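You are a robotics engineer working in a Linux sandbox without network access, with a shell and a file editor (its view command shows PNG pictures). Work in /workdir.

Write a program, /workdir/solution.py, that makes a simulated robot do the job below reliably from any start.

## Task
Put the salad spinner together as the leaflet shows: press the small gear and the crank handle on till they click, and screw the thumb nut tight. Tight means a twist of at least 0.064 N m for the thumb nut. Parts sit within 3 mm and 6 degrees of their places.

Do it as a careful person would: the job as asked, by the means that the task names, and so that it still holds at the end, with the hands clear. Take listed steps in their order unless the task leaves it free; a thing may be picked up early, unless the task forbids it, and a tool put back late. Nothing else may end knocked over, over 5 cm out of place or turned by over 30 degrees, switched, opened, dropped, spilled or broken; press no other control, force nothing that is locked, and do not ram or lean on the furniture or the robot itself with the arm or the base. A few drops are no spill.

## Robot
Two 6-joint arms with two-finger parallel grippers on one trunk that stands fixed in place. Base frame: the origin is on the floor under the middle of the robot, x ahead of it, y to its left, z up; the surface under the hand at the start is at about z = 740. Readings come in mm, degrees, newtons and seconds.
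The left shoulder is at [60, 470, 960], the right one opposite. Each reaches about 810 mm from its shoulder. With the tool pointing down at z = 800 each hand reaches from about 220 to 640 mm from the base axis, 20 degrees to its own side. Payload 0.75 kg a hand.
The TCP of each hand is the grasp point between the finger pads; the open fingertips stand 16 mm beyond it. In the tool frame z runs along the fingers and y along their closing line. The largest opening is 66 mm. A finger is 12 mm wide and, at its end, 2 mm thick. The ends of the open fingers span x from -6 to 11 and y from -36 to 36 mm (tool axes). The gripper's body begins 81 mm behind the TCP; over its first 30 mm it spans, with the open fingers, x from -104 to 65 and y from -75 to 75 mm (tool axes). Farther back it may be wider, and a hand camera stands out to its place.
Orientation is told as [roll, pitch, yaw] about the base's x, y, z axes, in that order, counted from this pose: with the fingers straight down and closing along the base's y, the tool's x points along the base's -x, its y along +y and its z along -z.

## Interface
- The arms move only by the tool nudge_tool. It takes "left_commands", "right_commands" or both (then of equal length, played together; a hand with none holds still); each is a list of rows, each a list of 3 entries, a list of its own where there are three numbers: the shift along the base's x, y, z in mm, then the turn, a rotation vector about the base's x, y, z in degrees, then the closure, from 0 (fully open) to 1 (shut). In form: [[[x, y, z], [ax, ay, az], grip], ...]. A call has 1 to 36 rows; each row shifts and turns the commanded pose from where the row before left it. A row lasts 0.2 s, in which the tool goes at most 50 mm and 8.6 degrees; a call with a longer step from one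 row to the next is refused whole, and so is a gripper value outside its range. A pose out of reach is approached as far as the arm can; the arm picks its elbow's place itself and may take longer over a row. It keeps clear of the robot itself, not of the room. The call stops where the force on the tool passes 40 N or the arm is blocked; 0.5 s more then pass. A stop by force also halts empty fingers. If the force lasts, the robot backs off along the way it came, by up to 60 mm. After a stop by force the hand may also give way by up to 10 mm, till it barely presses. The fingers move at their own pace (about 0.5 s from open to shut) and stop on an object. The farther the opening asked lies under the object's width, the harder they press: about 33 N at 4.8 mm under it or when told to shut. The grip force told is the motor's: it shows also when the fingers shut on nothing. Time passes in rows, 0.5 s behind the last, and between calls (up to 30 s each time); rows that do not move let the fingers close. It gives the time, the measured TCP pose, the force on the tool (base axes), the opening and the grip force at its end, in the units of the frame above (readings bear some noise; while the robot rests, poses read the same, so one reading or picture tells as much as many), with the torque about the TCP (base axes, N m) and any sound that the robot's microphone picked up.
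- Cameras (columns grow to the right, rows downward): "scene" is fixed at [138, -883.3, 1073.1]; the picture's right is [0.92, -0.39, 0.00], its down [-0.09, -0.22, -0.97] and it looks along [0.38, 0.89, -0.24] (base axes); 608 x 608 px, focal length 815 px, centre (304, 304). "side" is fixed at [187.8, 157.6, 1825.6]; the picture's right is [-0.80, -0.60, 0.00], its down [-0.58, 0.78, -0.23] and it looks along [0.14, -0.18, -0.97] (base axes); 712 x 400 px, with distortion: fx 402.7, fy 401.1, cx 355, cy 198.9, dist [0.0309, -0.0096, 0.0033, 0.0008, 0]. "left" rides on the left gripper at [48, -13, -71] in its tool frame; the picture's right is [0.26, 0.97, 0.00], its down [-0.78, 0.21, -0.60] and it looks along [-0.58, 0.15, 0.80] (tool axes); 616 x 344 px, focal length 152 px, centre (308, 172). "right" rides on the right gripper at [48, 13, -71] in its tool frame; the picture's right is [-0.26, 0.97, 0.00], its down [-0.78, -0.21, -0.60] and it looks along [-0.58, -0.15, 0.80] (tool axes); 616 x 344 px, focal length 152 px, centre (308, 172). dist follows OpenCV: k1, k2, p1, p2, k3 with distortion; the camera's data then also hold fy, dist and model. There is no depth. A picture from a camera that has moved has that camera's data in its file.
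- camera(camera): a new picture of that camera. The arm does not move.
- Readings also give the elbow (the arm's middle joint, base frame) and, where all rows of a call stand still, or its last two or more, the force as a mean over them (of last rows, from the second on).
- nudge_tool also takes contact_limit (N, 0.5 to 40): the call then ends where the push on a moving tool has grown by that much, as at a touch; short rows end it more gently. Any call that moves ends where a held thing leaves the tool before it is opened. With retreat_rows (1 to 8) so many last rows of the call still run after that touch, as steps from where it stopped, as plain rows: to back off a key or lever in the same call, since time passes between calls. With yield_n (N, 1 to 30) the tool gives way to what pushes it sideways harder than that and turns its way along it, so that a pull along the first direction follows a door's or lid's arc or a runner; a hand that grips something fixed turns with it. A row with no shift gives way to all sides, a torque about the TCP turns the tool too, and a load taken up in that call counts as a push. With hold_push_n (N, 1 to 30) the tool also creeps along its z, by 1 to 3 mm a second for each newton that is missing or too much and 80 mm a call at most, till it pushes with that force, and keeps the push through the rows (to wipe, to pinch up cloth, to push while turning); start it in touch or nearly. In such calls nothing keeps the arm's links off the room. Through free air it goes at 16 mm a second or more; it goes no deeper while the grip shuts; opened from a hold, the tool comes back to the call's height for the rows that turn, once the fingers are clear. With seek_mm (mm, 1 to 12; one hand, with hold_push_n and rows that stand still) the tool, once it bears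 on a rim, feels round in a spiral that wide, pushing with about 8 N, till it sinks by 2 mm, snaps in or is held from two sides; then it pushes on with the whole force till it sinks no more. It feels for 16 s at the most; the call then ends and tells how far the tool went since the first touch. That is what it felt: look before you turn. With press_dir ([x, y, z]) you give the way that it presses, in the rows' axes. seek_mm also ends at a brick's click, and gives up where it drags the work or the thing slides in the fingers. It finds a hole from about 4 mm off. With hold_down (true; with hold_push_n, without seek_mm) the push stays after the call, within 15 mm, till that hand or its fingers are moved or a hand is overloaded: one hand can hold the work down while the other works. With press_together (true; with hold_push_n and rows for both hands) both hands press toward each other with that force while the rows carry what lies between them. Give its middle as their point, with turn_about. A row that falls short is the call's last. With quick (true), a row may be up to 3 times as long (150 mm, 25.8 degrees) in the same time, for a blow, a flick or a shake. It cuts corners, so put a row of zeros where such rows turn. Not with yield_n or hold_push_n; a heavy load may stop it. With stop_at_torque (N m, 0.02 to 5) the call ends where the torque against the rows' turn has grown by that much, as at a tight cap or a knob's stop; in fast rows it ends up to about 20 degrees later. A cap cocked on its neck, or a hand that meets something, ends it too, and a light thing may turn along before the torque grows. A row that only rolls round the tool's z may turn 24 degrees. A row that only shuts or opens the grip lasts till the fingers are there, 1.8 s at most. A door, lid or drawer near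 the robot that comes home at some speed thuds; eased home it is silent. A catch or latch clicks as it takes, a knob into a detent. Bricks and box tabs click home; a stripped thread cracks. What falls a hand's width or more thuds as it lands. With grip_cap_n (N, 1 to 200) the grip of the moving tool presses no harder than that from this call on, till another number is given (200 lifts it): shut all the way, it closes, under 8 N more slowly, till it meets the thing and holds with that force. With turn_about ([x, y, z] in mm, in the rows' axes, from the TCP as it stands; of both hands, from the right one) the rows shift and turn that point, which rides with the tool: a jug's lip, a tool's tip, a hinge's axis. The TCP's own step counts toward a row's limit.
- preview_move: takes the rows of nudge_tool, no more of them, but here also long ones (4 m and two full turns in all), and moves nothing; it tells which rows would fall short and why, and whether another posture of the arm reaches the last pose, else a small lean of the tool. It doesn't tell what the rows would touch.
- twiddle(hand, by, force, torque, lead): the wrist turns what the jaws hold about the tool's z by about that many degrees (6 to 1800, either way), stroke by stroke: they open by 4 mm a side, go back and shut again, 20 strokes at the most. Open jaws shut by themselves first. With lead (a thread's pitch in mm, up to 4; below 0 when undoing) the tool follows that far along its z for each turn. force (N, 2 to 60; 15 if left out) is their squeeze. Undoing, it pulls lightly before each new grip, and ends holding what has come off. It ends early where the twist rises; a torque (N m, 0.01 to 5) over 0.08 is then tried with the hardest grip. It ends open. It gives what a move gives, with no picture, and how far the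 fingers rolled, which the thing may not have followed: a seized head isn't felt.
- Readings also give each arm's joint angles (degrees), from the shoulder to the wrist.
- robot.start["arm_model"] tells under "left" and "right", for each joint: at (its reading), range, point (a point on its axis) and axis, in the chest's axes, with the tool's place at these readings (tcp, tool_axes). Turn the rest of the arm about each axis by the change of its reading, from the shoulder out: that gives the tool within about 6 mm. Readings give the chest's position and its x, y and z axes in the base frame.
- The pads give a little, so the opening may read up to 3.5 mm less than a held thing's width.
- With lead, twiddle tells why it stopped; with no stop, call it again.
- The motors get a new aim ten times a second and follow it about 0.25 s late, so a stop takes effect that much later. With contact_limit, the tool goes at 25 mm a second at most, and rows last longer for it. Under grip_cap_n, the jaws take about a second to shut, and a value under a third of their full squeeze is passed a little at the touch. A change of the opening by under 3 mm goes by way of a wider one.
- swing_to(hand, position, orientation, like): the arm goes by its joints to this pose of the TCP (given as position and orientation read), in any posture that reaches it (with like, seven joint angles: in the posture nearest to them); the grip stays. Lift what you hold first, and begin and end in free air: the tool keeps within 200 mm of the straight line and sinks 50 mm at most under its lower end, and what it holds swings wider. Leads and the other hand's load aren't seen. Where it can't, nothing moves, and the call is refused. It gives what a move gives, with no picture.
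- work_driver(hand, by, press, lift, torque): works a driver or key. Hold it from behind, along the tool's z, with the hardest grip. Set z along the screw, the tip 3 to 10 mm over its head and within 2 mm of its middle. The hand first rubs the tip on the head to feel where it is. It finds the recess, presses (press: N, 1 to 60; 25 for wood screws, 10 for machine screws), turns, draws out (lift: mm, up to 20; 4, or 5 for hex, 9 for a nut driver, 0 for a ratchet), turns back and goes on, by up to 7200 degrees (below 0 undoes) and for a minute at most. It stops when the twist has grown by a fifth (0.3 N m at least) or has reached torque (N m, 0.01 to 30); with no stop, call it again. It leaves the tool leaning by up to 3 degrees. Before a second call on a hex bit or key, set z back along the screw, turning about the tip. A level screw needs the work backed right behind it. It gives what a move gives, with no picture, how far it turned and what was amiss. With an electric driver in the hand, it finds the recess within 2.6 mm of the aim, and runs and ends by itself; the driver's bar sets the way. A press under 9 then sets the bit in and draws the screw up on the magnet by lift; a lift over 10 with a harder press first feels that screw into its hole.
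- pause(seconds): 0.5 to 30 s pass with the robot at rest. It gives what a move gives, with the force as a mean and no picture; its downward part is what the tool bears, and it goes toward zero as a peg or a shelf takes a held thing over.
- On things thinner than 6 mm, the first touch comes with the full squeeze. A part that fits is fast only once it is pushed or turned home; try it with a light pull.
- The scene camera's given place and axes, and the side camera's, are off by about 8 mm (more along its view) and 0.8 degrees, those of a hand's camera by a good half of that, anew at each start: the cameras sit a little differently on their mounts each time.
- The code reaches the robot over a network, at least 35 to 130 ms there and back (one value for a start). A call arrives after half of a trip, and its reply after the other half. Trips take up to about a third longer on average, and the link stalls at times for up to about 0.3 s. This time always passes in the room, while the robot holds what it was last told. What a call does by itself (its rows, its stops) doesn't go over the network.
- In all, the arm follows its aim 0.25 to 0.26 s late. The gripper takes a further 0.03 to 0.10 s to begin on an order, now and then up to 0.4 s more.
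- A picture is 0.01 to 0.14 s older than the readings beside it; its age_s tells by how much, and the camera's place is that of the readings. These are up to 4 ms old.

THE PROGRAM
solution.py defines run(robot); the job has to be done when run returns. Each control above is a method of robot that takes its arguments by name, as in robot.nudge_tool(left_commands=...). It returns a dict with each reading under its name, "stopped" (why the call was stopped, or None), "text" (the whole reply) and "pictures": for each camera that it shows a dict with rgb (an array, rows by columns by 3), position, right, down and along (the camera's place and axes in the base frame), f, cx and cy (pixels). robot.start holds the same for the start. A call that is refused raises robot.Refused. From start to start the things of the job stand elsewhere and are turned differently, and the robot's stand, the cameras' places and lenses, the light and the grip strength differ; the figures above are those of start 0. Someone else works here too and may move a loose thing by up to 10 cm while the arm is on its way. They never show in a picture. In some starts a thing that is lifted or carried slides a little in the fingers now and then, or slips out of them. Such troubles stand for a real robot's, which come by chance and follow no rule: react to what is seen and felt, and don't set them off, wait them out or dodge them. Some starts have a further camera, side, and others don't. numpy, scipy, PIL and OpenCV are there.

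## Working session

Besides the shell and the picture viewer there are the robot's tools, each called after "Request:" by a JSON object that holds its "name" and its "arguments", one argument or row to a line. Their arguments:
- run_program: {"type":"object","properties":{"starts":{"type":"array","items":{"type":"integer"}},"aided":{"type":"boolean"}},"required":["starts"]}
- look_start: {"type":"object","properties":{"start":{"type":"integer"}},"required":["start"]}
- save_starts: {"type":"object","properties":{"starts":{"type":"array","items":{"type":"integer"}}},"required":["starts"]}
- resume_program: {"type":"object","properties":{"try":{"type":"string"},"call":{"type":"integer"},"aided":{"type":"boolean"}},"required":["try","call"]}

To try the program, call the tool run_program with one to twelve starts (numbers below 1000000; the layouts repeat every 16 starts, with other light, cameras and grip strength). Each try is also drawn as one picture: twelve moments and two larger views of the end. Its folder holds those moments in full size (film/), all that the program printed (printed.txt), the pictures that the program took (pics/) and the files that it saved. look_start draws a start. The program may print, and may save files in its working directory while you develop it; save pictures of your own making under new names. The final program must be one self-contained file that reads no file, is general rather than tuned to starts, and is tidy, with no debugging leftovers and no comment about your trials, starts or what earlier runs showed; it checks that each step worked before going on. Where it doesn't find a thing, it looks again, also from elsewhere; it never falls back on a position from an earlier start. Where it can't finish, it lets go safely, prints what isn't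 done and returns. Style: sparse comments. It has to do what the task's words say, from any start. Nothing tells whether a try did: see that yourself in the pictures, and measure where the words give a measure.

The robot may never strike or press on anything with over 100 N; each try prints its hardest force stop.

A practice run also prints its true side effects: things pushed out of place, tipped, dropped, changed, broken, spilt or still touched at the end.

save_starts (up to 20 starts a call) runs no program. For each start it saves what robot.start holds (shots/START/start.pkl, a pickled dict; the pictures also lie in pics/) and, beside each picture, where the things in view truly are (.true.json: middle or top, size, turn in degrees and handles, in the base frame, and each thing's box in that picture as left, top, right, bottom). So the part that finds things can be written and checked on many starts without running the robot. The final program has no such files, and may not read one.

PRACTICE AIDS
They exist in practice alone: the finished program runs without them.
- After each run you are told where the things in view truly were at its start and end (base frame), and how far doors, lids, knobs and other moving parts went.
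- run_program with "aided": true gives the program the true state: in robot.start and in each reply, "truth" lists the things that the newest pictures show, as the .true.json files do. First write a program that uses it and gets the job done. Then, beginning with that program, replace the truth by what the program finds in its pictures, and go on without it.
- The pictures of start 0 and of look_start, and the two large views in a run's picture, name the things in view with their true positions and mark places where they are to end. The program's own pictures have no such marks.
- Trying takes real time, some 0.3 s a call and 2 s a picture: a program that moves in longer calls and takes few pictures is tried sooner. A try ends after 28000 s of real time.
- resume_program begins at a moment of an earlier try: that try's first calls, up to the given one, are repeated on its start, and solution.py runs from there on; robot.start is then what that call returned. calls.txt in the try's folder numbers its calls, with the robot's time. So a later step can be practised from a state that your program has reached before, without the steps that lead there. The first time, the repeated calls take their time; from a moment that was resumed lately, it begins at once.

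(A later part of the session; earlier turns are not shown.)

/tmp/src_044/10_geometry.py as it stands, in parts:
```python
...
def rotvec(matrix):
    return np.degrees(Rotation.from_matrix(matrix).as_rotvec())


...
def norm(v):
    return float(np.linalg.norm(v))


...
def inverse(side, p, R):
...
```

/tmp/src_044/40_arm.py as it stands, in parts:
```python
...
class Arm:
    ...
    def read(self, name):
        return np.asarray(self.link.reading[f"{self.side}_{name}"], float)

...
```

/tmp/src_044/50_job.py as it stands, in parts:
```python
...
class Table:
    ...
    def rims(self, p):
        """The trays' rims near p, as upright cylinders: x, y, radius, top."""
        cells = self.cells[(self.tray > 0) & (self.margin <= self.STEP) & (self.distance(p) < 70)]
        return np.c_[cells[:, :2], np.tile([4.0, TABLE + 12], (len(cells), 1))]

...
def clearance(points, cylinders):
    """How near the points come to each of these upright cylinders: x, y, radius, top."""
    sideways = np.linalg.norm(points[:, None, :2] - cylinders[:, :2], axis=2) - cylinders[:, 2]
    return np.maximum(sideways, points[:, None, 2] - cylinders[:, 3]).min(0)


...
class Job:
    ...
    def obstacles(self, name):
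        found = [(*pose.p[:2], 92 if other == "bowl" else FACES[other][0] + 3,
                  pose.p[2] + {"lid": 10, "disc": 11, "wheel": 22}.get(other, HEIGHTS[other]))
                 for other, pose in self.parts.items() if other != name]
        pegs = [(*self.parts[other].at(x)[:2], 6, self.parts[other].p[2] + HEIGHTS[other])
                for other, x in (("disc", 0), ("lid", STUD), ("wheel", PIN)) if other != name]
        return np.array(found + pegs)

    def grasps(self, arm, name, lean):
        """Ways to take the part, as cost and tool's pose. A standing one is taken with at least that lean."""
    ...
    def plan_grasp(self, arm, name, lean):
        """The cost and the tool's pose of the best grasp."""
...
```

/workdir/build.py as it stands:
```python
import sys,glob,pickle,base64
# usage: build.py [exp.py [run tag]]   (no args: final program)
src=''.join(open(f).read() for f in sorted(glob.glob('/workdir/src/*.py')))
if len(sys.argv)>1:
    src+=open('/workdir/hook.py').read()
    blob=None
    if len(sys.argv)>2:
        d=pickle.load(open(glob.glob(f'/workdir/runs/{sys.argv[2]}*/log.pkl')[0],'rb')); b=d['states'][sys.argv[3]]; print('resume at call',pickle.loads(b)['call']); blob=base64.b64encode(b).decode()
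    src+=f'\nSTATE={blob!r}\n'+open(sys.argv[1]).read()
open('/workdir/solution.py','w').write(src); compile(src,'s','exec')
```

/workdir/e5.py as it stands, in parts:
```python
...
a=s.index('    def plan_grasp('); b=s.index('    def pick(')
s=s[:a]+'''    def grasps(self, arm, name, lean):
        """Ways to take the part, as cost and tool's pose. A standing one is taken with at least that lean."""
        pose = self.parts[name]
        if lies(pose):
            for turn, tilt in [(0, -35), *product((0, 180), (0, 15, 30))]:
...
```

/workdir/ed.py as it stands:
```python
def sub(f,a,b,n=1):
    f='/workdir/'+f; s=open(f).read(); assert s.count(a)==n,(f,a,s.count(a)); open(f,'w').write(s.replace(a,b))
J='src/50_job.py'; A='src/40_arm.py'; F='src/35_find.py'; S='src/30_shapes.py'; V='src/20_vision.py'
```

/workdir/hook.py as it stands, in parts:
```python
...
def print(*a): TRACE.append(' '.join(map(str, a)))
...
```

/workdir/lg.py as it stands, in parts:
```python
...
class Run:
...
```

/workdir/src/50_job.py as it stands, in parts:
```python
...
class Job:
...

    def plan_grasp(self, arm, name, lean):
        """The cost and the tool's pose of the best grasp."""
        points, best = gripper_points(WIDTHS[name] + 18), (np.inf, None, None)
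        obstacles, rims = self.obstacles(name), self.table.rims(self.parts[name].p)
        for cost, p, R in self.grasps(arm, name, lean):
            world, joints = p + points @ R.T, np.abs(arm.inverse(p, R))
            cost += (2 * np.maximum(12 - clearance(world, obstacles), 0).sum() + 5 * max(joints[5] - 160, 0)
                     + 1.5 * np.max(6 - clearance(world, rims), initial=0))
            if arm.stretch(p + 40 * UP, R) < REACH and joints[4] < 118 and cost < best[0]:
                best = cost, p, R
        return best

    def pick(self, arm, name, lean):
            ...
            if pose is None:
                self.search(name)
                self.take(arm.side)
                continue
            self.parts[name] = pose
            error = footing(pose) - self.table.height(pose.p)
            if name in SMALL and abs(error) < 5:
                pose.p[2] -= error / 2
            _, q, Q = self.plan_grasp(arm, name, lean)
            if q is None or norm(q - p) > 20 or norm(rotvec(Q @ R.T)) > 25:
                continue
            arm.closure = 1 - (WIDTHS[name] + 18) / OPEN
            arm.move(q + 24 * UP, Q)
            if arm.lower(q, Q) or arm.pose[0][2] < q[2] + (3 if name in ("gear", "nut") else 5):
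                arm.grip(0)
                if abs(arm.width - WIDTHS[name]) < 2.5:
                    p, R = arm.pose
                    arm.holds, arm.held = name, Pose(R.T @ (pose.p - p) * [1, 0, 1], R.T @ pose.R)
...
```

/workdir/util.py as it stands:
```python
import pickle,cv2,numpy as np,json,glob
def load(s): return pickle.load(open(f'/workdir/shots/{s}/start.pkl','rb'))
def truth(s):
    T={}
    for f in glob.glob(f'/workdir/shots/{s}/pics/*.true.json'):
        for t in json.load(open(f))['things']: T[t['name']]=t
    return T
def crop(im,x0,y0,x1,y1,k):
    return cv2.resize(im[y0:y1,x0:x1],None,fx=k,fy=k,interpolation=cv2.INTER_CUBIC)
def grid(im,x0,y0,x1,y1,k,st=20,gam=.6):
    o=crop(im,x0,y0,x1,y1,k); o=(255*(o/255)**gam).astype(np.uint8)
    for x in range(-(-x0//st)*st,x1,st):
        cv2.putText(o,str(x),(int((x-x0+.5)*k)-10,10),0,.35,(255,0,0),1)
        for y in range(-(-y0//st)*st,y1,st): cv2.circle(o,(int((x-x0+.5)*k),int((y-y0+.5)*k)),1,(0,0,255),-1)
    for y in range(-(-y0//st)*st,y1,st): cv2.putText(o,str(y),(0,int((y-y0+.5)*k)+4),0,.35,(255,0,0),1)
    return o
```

```bash
cd /workdir && cat lg.py dev.py sm.py fin.py; grep -n "nut" runs/045_start87/trace.txt | head -40
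```

```text
from dev import *
def ori(o): return Rotation.from_euler('xyz',o,degrees=True).as_matrix()@DOWN
class Run:
    def __init__(s,tag):
        s.dir=glob.glob(f'/workdir/runs/{tag}*/')[0]; s.d=pickle.load(open(s.dir+'log.pkl','rb')); s.log=s.d['log']; s.fits=s.d['fits']; s.cache={}
    def view(s,i,arm=None,hidden=()):
        r=s.d['views'][i]; a=FakeArm(r['side'])
        if arm is None: arm=next((f['arm'] for f in s.fits[::-1] if f['view']==i),None) or next(f['arm'] for f in s.fits[::-1] if s.d['views'][f['view']]['side']==r['side'])
        a.offset,a.lens,a.gain,a.bias=arm
        pic=dict(r['picture']); pic['rgb']=cv2.imdecode(pic['png'],1); v=View(a,pic,r['width']); v.hide(hidden); v.truth=r['truth']; v.call=r['call']; return v
    def calls(s,a,b,h):
        for i in range(a,min(b,len(s.log))):
            n,k,r=s.log[i]
            if 'clock' not in r: print(i+1,n,k); continue
            rows=k.get(h+'_commands'); d=np.sum([x[0] for x in rows],0) if rows else None; w=np.sum([x[1] for x in rows],0) if rows else None
            print(i+1,n[:5],r['clock'],'n',len(rows or ()),d,w,'->',r[h+'_position'],r[h+'_orientation'],'F',r[h+'_ft_force'],'w',r[h+'_gripper_width'],r['stopped'] or '')
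    def show(s,sel,n=5,size=380,name='a'):
        ims=[]
        for f in sel:
            v=s.view(f['view'],f['arm'],f['hidden']); p,R,su,c=f['result']
            ims.append(draw(v,STUD_TIP if f['name']=='stud' else SHAPES[f['name']],Pose(p,R),size,text=f"v{f['view']} {f['name']} {f['by']} {su:.2f}/{c}"))
        sheet(ims,n,name)
    def pics(s,idx,n=3,k=1,name='a'):
        sheet([cv2.resize(cv2.imdecode(s.d['views'][i]['picture']['png'],1)[...,::-1],None,fx=k,fy=k,interpolation=cv2.INTER_CUBIC) for i in idx],n,name)
import glob,pickle,json,sys,time
exec(''.join(open(f).read() for f in sorted(glob.glob('/workdir/src/[123]*.py'))))
from util import load,truth,crop
np.set_printoptions(precision=2,suppress=True,linewidth=200)
class FakeArm:
    def __init__(s,side): s.side=side; s.lens=mount(side); s.gain=np.ones(3); s.bias=np.zeros(3); s.offset=np.zeros(6)
    def forward(s,q): return forward(s.side,q+s.offset)
def start_view(s,h):
    st=load(s); a=FakeArm(h); v=View(a,st['pictures'][h],st[h+'_gripper_width'])
    a.lens=calibrate_lens(h,[v]); v.place(); v.maps={}; a.gain=white_balance(v); v.maps={}
    return v
def views_of(run,start):
    L=pickle.load(open(f'/workdir/runs/{run}/log.pkl','rb')); st=load(start); last=st
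    arms={h:FakeArm(h) for h in SIDE}; V={}
    for h in SIDE: V[h]=View(arms[h],st['pictures'][h],st[h+'_gripper_width'])
    for i,(n,k,r) in enumerate(L):
        if 'left_position' in r: last=r
        if n=='camera' and k['camera'] in SIDE:
            h=k['camera']; V[i]=View(arms[h],r['pictures'][h],last[h+'_gripper_width']); V[i].reading=last
    for h in SIDE:
        o=[v for v in V.values() if v.arm.side==h and v.width>60][:4]
        arms[h].lens=calibrate_lens(h,o); V[h].place(); V[h].maps={}; arms[h].gain=white_balance(V[h])
    for v in V.values(): v.place(); v.maps={}
    return V,arms
def draw(view,shape,pose,size=440,half=None,gam=.8,text=''):
    E=shape.outline(view,pose.p,pose.R,1.5)
    U=np.vstack([e[1] for e in E]) if E else view.pixels(pose.p)[None]
    c=(U.min(0)+U.max(0))/2; half=half or max(np.ptp(U,axis=0).max()*.58,15); k=size/2/half
    o=cv2.warpAffine(np.ascontiguousarray(view.rgb[...,::-1]),np.array([[k,0,size/2-k*c[0]],[0,k,size/2-k*c[1]]]),(size,size),flags=cv2.INTER_CUBIC)
    o=(255*(np.clip(o,0,255)/255)**gam).astype(np.uint8)
    for u in U: cv2.circle(o,tuple(np.rint(((u-c)*k+size/2)*16).astype(int)),12,(255,0,255),-1,cv2.LINE_AA,4)
    if text: cv2.putText(o,text,(3,13),0,.42,(0,255,255),1,cv2.LINE_AA)
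    return o
def sheet(ims,n=3,name='a'):
    ims=list(ims)
    while len(ims)%n: ims.append(np.zeros_like(ims[0]))
    cv2.imwrite(f'/workdir/v/{name}.png',np.vstack([np.hstack(ims[i:i+n]) for i in range(0,len(ims),n)]))
import sys,glob,re
# short summary of runs: sm.py 031
for d in sorted(glob.glob(f'/workdir/runs/{sys.argv[1]}*/')):
    print('#####',d); L=open((glob.glob(d+'trace.txt') or [d+'printed.txt'])[0]).read().splitlines(); dips=0
    for l in L:
        if ' dip:' in l: dips+=1
        if l.startswith('=='): print(l.split()[1]+'@'+l.split()[4]+'/'+str(dips),end=' '); dips=0
        if re.search(r'Trouble|BLOCKED.*,\d\d+\.\d$|MOVED|search|NOT DONE|Traceback|Error|heard: (?!snap)|stopped(?!.*torque)|False',l): print('\n',l[:170])
    print()
import sys,glob,pickle,numpy as np
np.set_printoptions(precision=1,suppress=True,linewidth=200)
for tag in sys.argv[1:]:
  for d in sorted(glob.glob(f'/workdir/runs/{tag}*/')):
    L=pickle.load(open(d+'log.pkl','rb'))['log']; T={}
    for n,k,r in L:
        for t in r.get('truth',[]): T[t['name'].split()[-1]]=t
    c=lambda n:np.array(T[n]['centre'][:2])
    print(d[-12:],' '.join(f"{n}{c(n)-c('bowl')} z{T[n]['foot_top_z'][0]} t{T[n].get('tilt')}" for n in('basket','disc','lid','gear')), [ (T[n]['foot_top_z'][0],T[n].get('tilt')) for n in ('wheel','nut','handle')])
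print(T['lid'])
1: 21 survey: bowl(2.3,-2.5,1.5) basket(4.1,-1.4,0.5) disc(2.8,-2.6,-0.1) lid(-3.4,-1.7,0.8) wheel(-2.0,-2.6,-2.0) gear(3.4,0.8,2.3) nut(-2.2,-1.5,-1.8) handle(-2.0,-2.1,-1.6) front 309 
6:Trouble: the nut could not be gripped.
9:Trouble: the nut could not be gripped.
12: 82 pick: nut (343.5,-79.7,743.8 y0 t0.0 s0.77/49) r lean0 q6 57 str486 w25.9 held 1.9,0.0,20.0 T(347,-79 z770 y164 t1)
75: 326 pick: nut (344.2,-336.0,738.2 y0 t0.1 s0.92/55) r lean11 q6 -3 str277 w26.4 held 4.3,-0.0,19.5 T(346,-335 z766 y-165 t0)
85: 353 find_nut: (351.1,41.9,869.7 y-0 t0.0 s0.82/42) T(348,44 z871 y-130 t0)
95: 398 find_nut: (351.2,42.8,863.0 y-0 t0.0 s0.91/64) T(349,44 z863 y-129 t0)
99: 408 find_nut: (351.3,43.6,862.2 y-0 t0.0 s0.73/37) T(349,44 z863 y-131 t0)
```

```bash
cd /workdir && sed -n 1,14p runs/045_start87/trace.txt | cut -c1-220; cat > t58.py <<'E'
import glob,pickle,base64,sys
from lg import Run
src=''.join(open(f).read() for f in sorted(glob.glob('/workdir/src/*.py')))+open('hook.py').read()
G={}; exec(src,G)
r=Run('045_start87')
class Rb:
    start=r.log[25][2]
j=G['Job'](Rb()); G['restore'](j,base64.b64encode(r.d['states']['0']))
import numpy as np
for f in r.fits:
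    if f['name']=='nut' and f['by2'] in('detect','pick') and 22<r.d['views'][f['view']]['call']<85:
        p,R,s,c=f['result']; j.parts['nut']=G['Pose'](p,R); a=j.arms['right']
        pts=G['gripper_points'](G['WIDTHS']['nut']+18); ob,rims=j.obstacles('nut'),j.table.rims(p)
        out=[]
        for cost,q,Q in j.grasps(a,'nut',0):
            w,jo=q+pts@Q.T,np.abs(a.inverse(q,Q))
            cost+=2*np.maximum(12-G['clearance'](w,ob),0).sum()+5*max(jo[5]-160,0)+1.5*np.max(6-G['clearance'](w,rims),initial=0)
            out.append((round(cost,1),round(G['tool_yaw'](Q))))
        print(r.d['views'][f['view']]['call'],p,round(s,2),sorted(out)[:4])
E
python3 t58.py
```

```text
 21 survey: bowl(2.3,-2.5,1.5) basket(4.1,-1.4,0.5) disc(2.8,-2.6,-0.1) lid(-3.4,-1.7,0.8) wheel(-2.0,-2.6,-2.0) gear(3.4,0.8,2.3) nut(-2.2,-1.5,-1.8) handle(-2.0,-2.1,-1.6) front 309 
    l[-0.0,0.1,-0.2,0.6,-0.8,-2.6] lens 3.1,1.5,3.3 0.0,0.1,0.1 r[-0.0,0.3,-0.4,-0.7,1.2,2.8] lens -2.7,-3.2,7.6 0.3,-0.2,0.5
== 0 at call 21 clock 39.9 pics 10 cpu 26 wall 125
 25 inspect: bowl (522.7,129.9,741.5 y-0 t0.2 s1.00/245) T(519,131 z740 y-84 t0)
 25 choose_spot: 380.0,92.0,740.0
Trouble: the nut could not be gripped.
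 46 inspect: bowl (522.3,130.0,741.6 y-0 t0.1 s1.00/244) T(519,131 z740 y-84 t0)
 46 choose_spot: 380.0,92.0,740.0
Trouble: the nut could not be gripped.
 67 inspect: bowl (522.8,129.1,741.9 y-0 t0.3 s1.00/242) T(519,131 z740 y-84 t0)
 67 choose_spot: 380.0,92.0,740.0
 82 pick: nut (343.5,-79.7,743.8 y0 t0.0 s0.77/49) r lean0 q6 57 str486 w25.9 held 1.9,0.0,20.0 T(347,-79 z770 y164 t1)
 82 free_place: 344.0,-336.0,740.0
 94 push: 0.0 (344.3,-335.6,737.0 y31 t0.1) T(345,-335 z740 y-165 t1) F-1
30 [342.87 -79.19 743.53] 0.77 [(np.float64(2.4), -186), (np.float64(3.2), -6), (np.float64(6.9), -176), (np.float64(7.0), 84)]
32 [343.97 -79.5  744.13] 0.7 [(np.float64(1.6), -6), (np.float64(2.4), -186), (np.float64(5.1), -176), (np.float64(6.0), 4)]
32 [343.98 -79.51 744.14] 0.7 [(np.float64(1.6), -6), (np.float64(2.4), -186), (np.float64(5.1), -176), (np.float64(6.0), 4)]
32 [343.92 -79.48 744.02] 0.71 [(np.float64(1.7), -6), (np.float64(2.4), -186), (np.float64(5.2), -176), (np.float64(6.1), 4)]
34 [342.71 -79.42 744.25] 0.81 [(np.float64(2.4), -186), (np.float64(3.4), -6), (np.float64(6.3), 4), (np.float64(6.7), 84)]
36 [344.25 -79.4  744.06] 0.75 [(np.float64(1.2), -6), (np.float64(2.4), -186), (np.float64(4.7), -176), (np.float64(5.6), 4)]
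38 [342.52 -79.12 744.62] 0.74 [(np.float64(2.4), -186), (np.float64(3.7), -6), (np.float64(6.1), 4), (np.float64(6.2), 84)]
40 [344.1  -79.1  744.02] 0.88 [(np.float64(1.5), -6), (np.float64(2.4), -186), (np.float64(5.0), -176), (np.float64(5.9), 4)]
51 [342.54 -79.24 743.92] 0.75 [(np.float64(2.4), -186), (np.float64(3.7), -6), (np.float64(6.4), 84), (np.float64(6.6), 74)]
53 [343.85 -79.11 744.11] 0.76 [(np.float64(1.8), -6), (np.float64(2.4), -186), (np.float64(5.4), -176), (np.float64(6.3), 4)]
55 [342.61 -79.34 744.05] 0.83 [(np.float64(2.4), -186), (np.float64(3.6), -6), (np.float64(6.5), 84), (np.float64(6.6), 4)]
57 [343.75 -79.22 743.86] 0.83 [(np.float64(2.0), -6), (np.float64(2.4), -186), (np.float64(5.5), -176), (np.float64(6.4), 4)]
59 [342.98 -79.97 743.82] 0.82 [(np.float64(2.4), -186), (np.float64(2.9), -6), (np.float64(6.5), -176), (np.float64(6.9), 4)]
61 [344.53 -79.42 744.29] 0.85 [(np.float64(1.2), -6), (np.float64(2.4), -186), (np.float64(4.3), -176), (np.float64(5.1), 4)]
72 [342.35 -79.24 744.95] 0.69 [(np.float64(2.6), -186), (np.float64(4.0), -6), (np.float64(6.2), 84), (np.float64(6.3), 4)]
72 [342.37 -79.21 744.9 ] 0.66 [(np.float64(2.6), -186), (np.float64(3.9), -6), (np.float64(6.2), 84), (np.float64(6.3), 4)]
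72 [342.42 -79.26 744.41] 0.71 [(np.float64(2.5), -186), (np.float64(3.9), -6), (np.float64(6.2), 4), (np.float64(6.3), 84)]
74 [344.09 -79.13 744.12] 0.78 [(np.float64(1.5), -6), (np.float64(2.4), -186), (np.float64(5.0), -176), (np.float64(5.9), 4)]
76 [343.53 -79.7  743.85] 0.77 [(np.float64(2.2), -6), (np.float64(2.4), -186), (np.float64(5.7), -176), (np.float64(6.6), 4)]
```

```bash
cd /workdir && python3 - <<'E'
from ed import *
sub(J,'''    def plan_grasp(self, arm, name, lean):
        """The cost and the tool's pose of the best grasp."""''','''    def plan_grasp(self, arm, name, lean, kept=None):
        """The cost and the tool's pose of the best grasp; one close to the orientation kept is preferred."""''')
sub(J,'''                     + 1.5 * np.max(6 - clearance(world, rims), initial=0))
''','''                     + 1.5 * np.max(6 - clearance(world, rims), initial=0)
                     + 5 * (kept is not None and norm(rotvec(R @ kept.T)) > 25))
''')
sub(J,'''            _, q, Q = self.plan_grasp(arm, name, lean)
''','''            _, q, Q = self.plan_grasp(arm, name, lean, R)
''')
E
python3 sm.py 045_start85; tail -40 runs/045_start85/trace.txt | cut -c1-200; cat t57.py; ls runs/045_start85 runs/045_start85/film
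```

```text
##### /workdir/runs/045_start85/
0@22/0 1@92/0 2@133/1 
    [149] stopped in row 1 (left hand): the held thing left the tool; the commanded pose is now the measured one

 Trouble: the left arm was stopped on its way.
3@186/1 4@227/1 5@227/0 6@260/1 
    [273] stopped in row 1 (right hand): the held thing left the tool; the commanded pose is now the measured one

 Trouble: the right arm was stopped on its way.

 Trouble: the wheel is nowhere to be seen.

 Trouble: the wheel is nowhere to be seen.

 Trouble: the wheel is nowhere to be seen.

 Trouble: the wheel is nowhere to be seen.

 Trouble: the wheel is nowhere to be seen.

 NOT DONE put the crank wheel on

 186 seated: True (387.2,8.4,805.3 y0 t0.2 s1.00/218) rel 0.8,0.8,-1.4 T(388,10 z807 y-68 t0)
== 3 at call 186 clock 217.4 pics 39 cpu 33 wall 419
 190 inspect: disc (400.9,8.3,805.2 y-0 t0.3 s1.00/203) T(388,10 z807 y-68 t0)
 201 pick: lid (565.4,-262.4,742.2 y-89 t0.4 s0.89/158) r lean9 q6 -73 str537 w29.4 held 5.2,-0.0,27.4 T(555,-259 z769 y-90 t0)
 204 measure: gap 57.6 off -5.2,-2.1 held 5.3,0.5,26.8 s0.79 w29.4 (395.7,6.4,875.8 y-125 t2.7) T(383,10 z872 y-126 t2) F-4
 205 bowl_change: 0.000
 209 measure: gap 39.4 off 1.0,-0.4 held 5.4,0.3,26.9 s0.80 w29.4 (402.0,8.1,857.6 y-126 t0.5) T(389,11 z857 y-127 t1) F2
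 212 dip: (400.6,8.3,847.9 y-126 t0.7) T(388,11 z847 y-127 t1) F2
 218 push: 0.0 (401.0,8.2,818.2 y-125 t0.1) T(388,11 z820 y-127 t0) F3
 219 measure: gap -0.1 off -0.0,-0.7 held 5.8,0.1,26.8 s0.81 w29.4 (401.0,7.8,818.2 y-125 t0.4) T(388,11 z820 y-127 t0) F3
 222 push: 4 (401.0,8.0,818.1 y-126 t0.5) T(388,11 z820 y-127 t0) F4
 227 seated: True (400.9,6.4,818.7 y-125 t0.4 s0.92/198) rel 0.0,-2.0,0.4 T(388,10 z820 y-126 t0)
== 4 at call 227 clock 258.3 pics 47 cpu 35 wall 493
== 5 at call 227 clock 258.3 pics 47 cpu 35 wall 493
 229 inspect: lid (401.0,6.6,818.8 y-125 t0.3 s0.93/212) T(388,10 z820 y-126 t0)
 239 pick: gear (404.1,-218.7,743.6 y16 t0.1 s0.87/77) r lean9 q6 4 str398 w30.7 held 3.0,0.0,18.2 T(395,-215 z770 y75 t0)
 243 measure: gap 37.0 off 2.1,3.0 held 1.6,-0.3,20.6 s0.93 w30.7 (402.9,9.6,876.7 y34 t5.1) T(389,12 z880 y94 t0) F0 on (401.2,6.6,818.9 y-125 t0.6 s0.87/139)
 246 measure: gap 20.0 off 1.3,-0.4 held 1.5,-0.3,20.7 s0.79 w30.7 (402.0,5.8,858.7 y34 t0.6) T(388,7 z859 y94 t6) F-1 on (401.0,6.1,817.6 y-125 t0.6 s0.99/125)
 248 dip: (401.4,7.2,848.7 y34 t0.4) T(387,9 z849 y94 t5) F2
 251 push: 0.0 (402.3,8.1,844.9 y34 t0.5) T(388,10 z846 y94 t6) F-1
 252 measure: gap 6.7 off 0.4,0.6 held 2.4,-0.1,19.7 s0.78 w30.7 (401.4,7.4,845.7 y34 t2.3) T(388,10 z846 y94 t6) F-1 on (401.3,6.6,818.2 y-125 t0.5 s1.00/92)
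   [253] heard: snap
 255 push: 16 (403.1,9.4,838.8 y34 t0.7) T(389,11 z841 y95 t1) F2
 260 seated: True (402.5,8.4,838.1 y6 t0.0 s0.88/66) rel 1.4,1.7,-1.1 T(389,11 z841 y95 t0)
== 6 at call 260 clock 290.8 pics 53 cpu 38 wall 548
 262 inspect: lid (401.2,7.5,818.7 y-126 t0.2 s0.84/192) T(389,11 z820 y-126 t0)
 271 pick: wheel (384.5,-358.7,743.3 y-7 t0.2 s0.66/220) r lean0 q6 -151 str344 w21.0 held 3.0,-0.0,25.6 T(385,-357 z770 y-7 t0)
   [273] stopped in row 1 (right hand): the held thing left the tool; the commanded pose is now the measured one
Trouble: the right arm was stopped on its way.
 275 inspect: lid (401.1,8.6,819.2 y-125 t0.2 s0.85/216) T(389,11 z820 y-126 t0)
Trouble: the wheel is nowhere to be seen.
 310 inspect: lid (402.1,8.8,818.9 y-125 t0.3 s0.83/186) T(389,11 z820 y-126 t0)
Trouble: the wheel is nowhere to be seen.
 344 inspect: lid (401.9,9.5,818.7 y-125 t0.2 s0.83/183) T(389,11 z820 y-126 t0)
Trouble: the wheel is nowhere to be seen.
 377 inspect: lid (401.4,7.6,818.6 y-125 t0.3 s0.82/176) T(389,11 z820 y-126 t0)
Trouble: the wheel is nowhere to be seen.
 410 inspect: lid (401.9,7.8,818.6 y-125 t0.3 s0.82/178) T(389,11 z820 y-126 t0)
Trouble: the wheel is nowhere to be seen.
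NOT DONE put the crank wheel on
from lg import *
import os
for d in sorted(glob.glob('runs/0[34]*')):
    try: r=Run(os.path.basename(d))
    except Exception: continue
    for i,(n,k,rep) in enumerate(r.log):
        if 'left the tool' in str(rep.get('stopped')):
            side='left' if 'left hand' in rep['stopped'] else 'right'
            def T(j,name=None):
                for m in range(j,len(r.log)):
                    t={x['name'].split()[-1]:x for x in r.log[m][2].get('truth',[])}
                    if name in t: return m,t[name]
            w=r.log[i-1][2].get(side+'_gripper_width') or r.log[i-2][2].get(side+'_gripper_width')
            pre=next(r.log[j][2] for j in range(i-1,0,-1) if 'clock' in r.log[j][2])
            tt={x['name'].split()[-1]:x for x in pre.get('truth',[])}
            name=min([n for n in tt if n in FACES],key=lambda n:np.linalg.norm(np.array(tt[n]['centre'])-pre[side+'_position']))
            rows=k.get(side+'_commands')
            a=T(i,name); b=T(i+3,name)
            f=lambda t:'%s z%s t%s'%(t['centre'][:2],t['foot_top_z'][0],t['tilt'])
            print(d[5:],i+1,name,rep['stopped'][:12],'of',len(rows),'row0',np.round(rows[0][0]),'| before',f(tt[name]),'tcp',pre[side+'_position'][2],'->',rep[side+'_position'][2],'| after',f(a[1]),'|',f(b[1]) if b else None)
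runs/045_start85:
calls.txt
film
film.png
log.pkl
pics
printed.txt
solution.py
trace.txt

runs/045_start85/film:
00_0s.png
01_34s.png
02_70s.png
03_94s.png
04_118s.png
05_149s.png
06_198s.png
07_246s.png
08_307s.png
09_379s.png
10_503s.png
11_591s.png
```

```bash
cd /workdir && python3 t57.py; python3 - <<'E'
from lg import *
r=Run('045_start85')
for i,v in enumerate(r.d['views']):
    if 262<=v['call']<300: print(i,v['side'],v['call'],v['truth'].get('wheel'))
E
```

```text
033_start24 85 basket stopped in r of 14 row0 [ -4. -24. -11.] | before [432.0, 329.0] z744.0 t0 tcp 889.6 -> 891.7 | after [432.0, 329.0] z744.0 t0 | [432.0, 329.0] z744.0 t0
033_start26 182 lid stopped in r of 5 row0 [ 0. -2. 22.] | before [554.0, -207.0] z744.0 t0 tcp 794.9 -> 830.5 | after [554.0, -207.0] z744.0 t0 | [554.0, -207.0] z744.0 t0
034_start35 84 basket stopped in r of 17 row0 [ -3. -24.  -9.] | before [427.0, 445.0] z856.0 t0 tcp 885.9 -> 883.4 | after [420.0, 310.0] z741.0 t4 | [420.0, 310.0] z741.0 t4
034_start36 241 wheel stopped in r of 6 row0 [-0. -0. 23.] | before [373.0, -429.0] z768.0 t0 tcp 794.5 -> 905.4 | after [392.0, -458.0] z744.0 t0 | [392.0, -458.0] z744.0 t0
034_start38 91 basket stopped in r of 15 row0 [ -5. -25. -12.] | before [482.0, 384.0] z843.0 t0 tcp 886.9 -> 886.9 | after [472.0, 381.0] z744.0 t0 | [472.0, 381.0] z744.0 t0
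036_start44 228 lid stopped in r of 2 row0 [-2. -4.  0.] | before [349.0, -84.0] z819.0 t1 tcp 871.2 -> 873.5 | after [351.0, -84.0] z820.0 t0 | [351.0, -84.0] z820.0 t0
044_start66 107 basket stopped in r of 16 row0 [ -8. -24.  -3.] | before [423.0, 420.0] z837.0 t1 tcp 887.9 -> 889.7 | after [426.0, 424.0] z744.0 t0 | [426.0, 424.0] z744.0 t0
044_start68 37 gear stopped in r of 14 row0 [ 12. -25.  -4.] | before [310.0, -166.0] z860.0 t0 tcp 879.4 -> 872.4 | after [449.0, -351.0] z744.0 t1 | [448.0, -351.0] z744.0 t0
044_start72 161 lid stopped in r of 12 row0 [-12.  19.  -4.] | before [537.0, -231.0] z744.0 t0 tcp 905.4 -> 906.1 | after [537.0, -231.0] z744.0 t0 | [537.0, -231.0] z744.0 t0
045_start76 116 disc stopped in r of 13 row0 [-18. -18.  -4.] | before [572.0, 224.0] z744.0 t0 tcp 885.5 -> 886.9 | after [572.0, 224.0] z744.0 t0 | [572.0, 224.0] z744.0 t0
045_start78 234 wheel stopped in r of 6 row0 [-1.  0. 23.] | before [448.0, -324.0] z770.0 t0 tcp 797.0 -> 912.4 | after [453.0, -294.0] z744.0 t0 | [453.0, -294.0] z744.0 t0
045_start83 157 lid stopped in r of 5 row0 [ 1. -2. 22.] | before [553.0, -156.0] z744.0 t0 tcp 797.1 -> 825.4 | after [552.0, -156.0] z744.0 t0 | [552.0, -156.0] z744.0 t0
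045_start85 149 disc stopped in r of 11 row0 [-20. -18.  -4.] | before [577.0, 193.0] z744.0 t0 tcp 884.4 -> 887.6 | after [577.0, 193.0] z744.0 t0 | [577.0, 193.0] z744.0 t0
045_start85 273 wheel stopped in r of 24 row0 [-1. 13. -8.] | before [364.0, -392.0] z712.0 t144 tcp 928.8 -> 929.7 | after [384.0, -399.0] z719.0 t164 | [384.0, -398.0] z722.0 t165
045_start86 110 basket stopped in r of 15 row0 [ -5. -25. -12.] | before [480.0, 381.0] z744.0 t0 tcp 889.8 -> 891.3 | after [480.0, 381.0] z744.0 t0 | [480.0, 381.0] z744.0 t0
045_start86 200 lid stopped in r of 5 row0 [-6. -2. 18.] | before [618.0, -191.0] z769.0 t1 tcp 798.1 -> 914.5 | after [626.0, -191.0] z743.0 t1 | [626.0, -191.0] z743.0 t1
53 right 262 {'name': 'crank wheel', 'centre': [384.0, -358.0, 762.0], 'size': [95.0, 75.0, 37.0], 'yaw': -7.0, 'tilt': 0, 'foot_top_z': [744.0, 781.0]}
54 right 265 {'name': 'crank wheel', 'centre': [384.0, -358.0, 762.0], 'size': [95.0, 75.0, 37.0], 'yaw': -7.0, 'tilt': 0, 'foot_top_z': [744.0, 781.0]}
55 right 275 {'name': 'crank wheel', 'centre': [384.0, -398.0, 753.0], 'size': [95.0, 75.0, 37.0], 'yaw': 138.0, 'tilt': 165, 'foot_top_z': [722.0, 783.0]}
56 right 279 {'name': 'crank wheel', 'centre': [384.0, -398.0, 753.0], 'size': [95.0, 75.0, 37.0], 'yaw': 138.0, 'tilt': 165, 'foot_top_z': [722.0, 783.0]}
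57 right 282 {'name': 'crank wheel', 'centre': [384.0, -398.0, 753.0], 'size': [95.0, 75.0, 37.0], 'yaw': 138.0, 'tilt': 165, 'foot_top_z': [722.0, 783.0]}
58 right 284 {'name': 'crank wheel', 'centre': [384.0, -398.0, 753.0], 'size': [95.0, 75.0, 37.0], 'yaw': 138.0, 'tilt': 165, 'foot_top_z': [722.0, 783.0]}
59 right 286 {'name': 'crank wheel', 'centre': [384.0, -398.0, 753.0], 'size': [95.0, 75.0, 37.0], 'yaw': 138.0, 'tilt': 165, 'foot_top_z': [722.0, 783.0]}
60 right 288 {'name': 'crank wheel', 'centre': [384.0, -398.0, 753.0], 'size': [95.0, 75.0, 37.0], 'yaw': 138.0, 'tilt': 165, 'foot_top_z': [722.0, 783.0]}
61 right 290 {'name': 'crank wheel', 'centre': [384.0, -398.0, 753.0], 'size': [95.0, 75.0, 37.0], 'yaw': 138.0, 'tilt': 165, 'foot_top_z': [722.0, 783.0]}
62 left 294 {'name': 'crank wheel', 'centre': [384.0, -398.0, 753.0], 'size': [95.0, 75.0, 37.0], 'yaw': 138.0, 'tilt': 165, 'foot_top_z': [722.0, 783.0]}
63 left 297 {'name': 'crank wheel', 'centre': [384.0, -398.0, 753.0], 'size': [95.0, 75.0, 37.0], 'yaw': 138.0, 'tilt': 165, 'foot_top_z': [722.0, 783.0]}
```

```bash
cd /workdir && python3 build.py && python3 -m pyflakes solution.py; wc solution.py; awk 'length>130' solution.py | wc -l
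```

```text
 1549  9290 74402 solution.py
5
python3.13: No module named pyflakes
```

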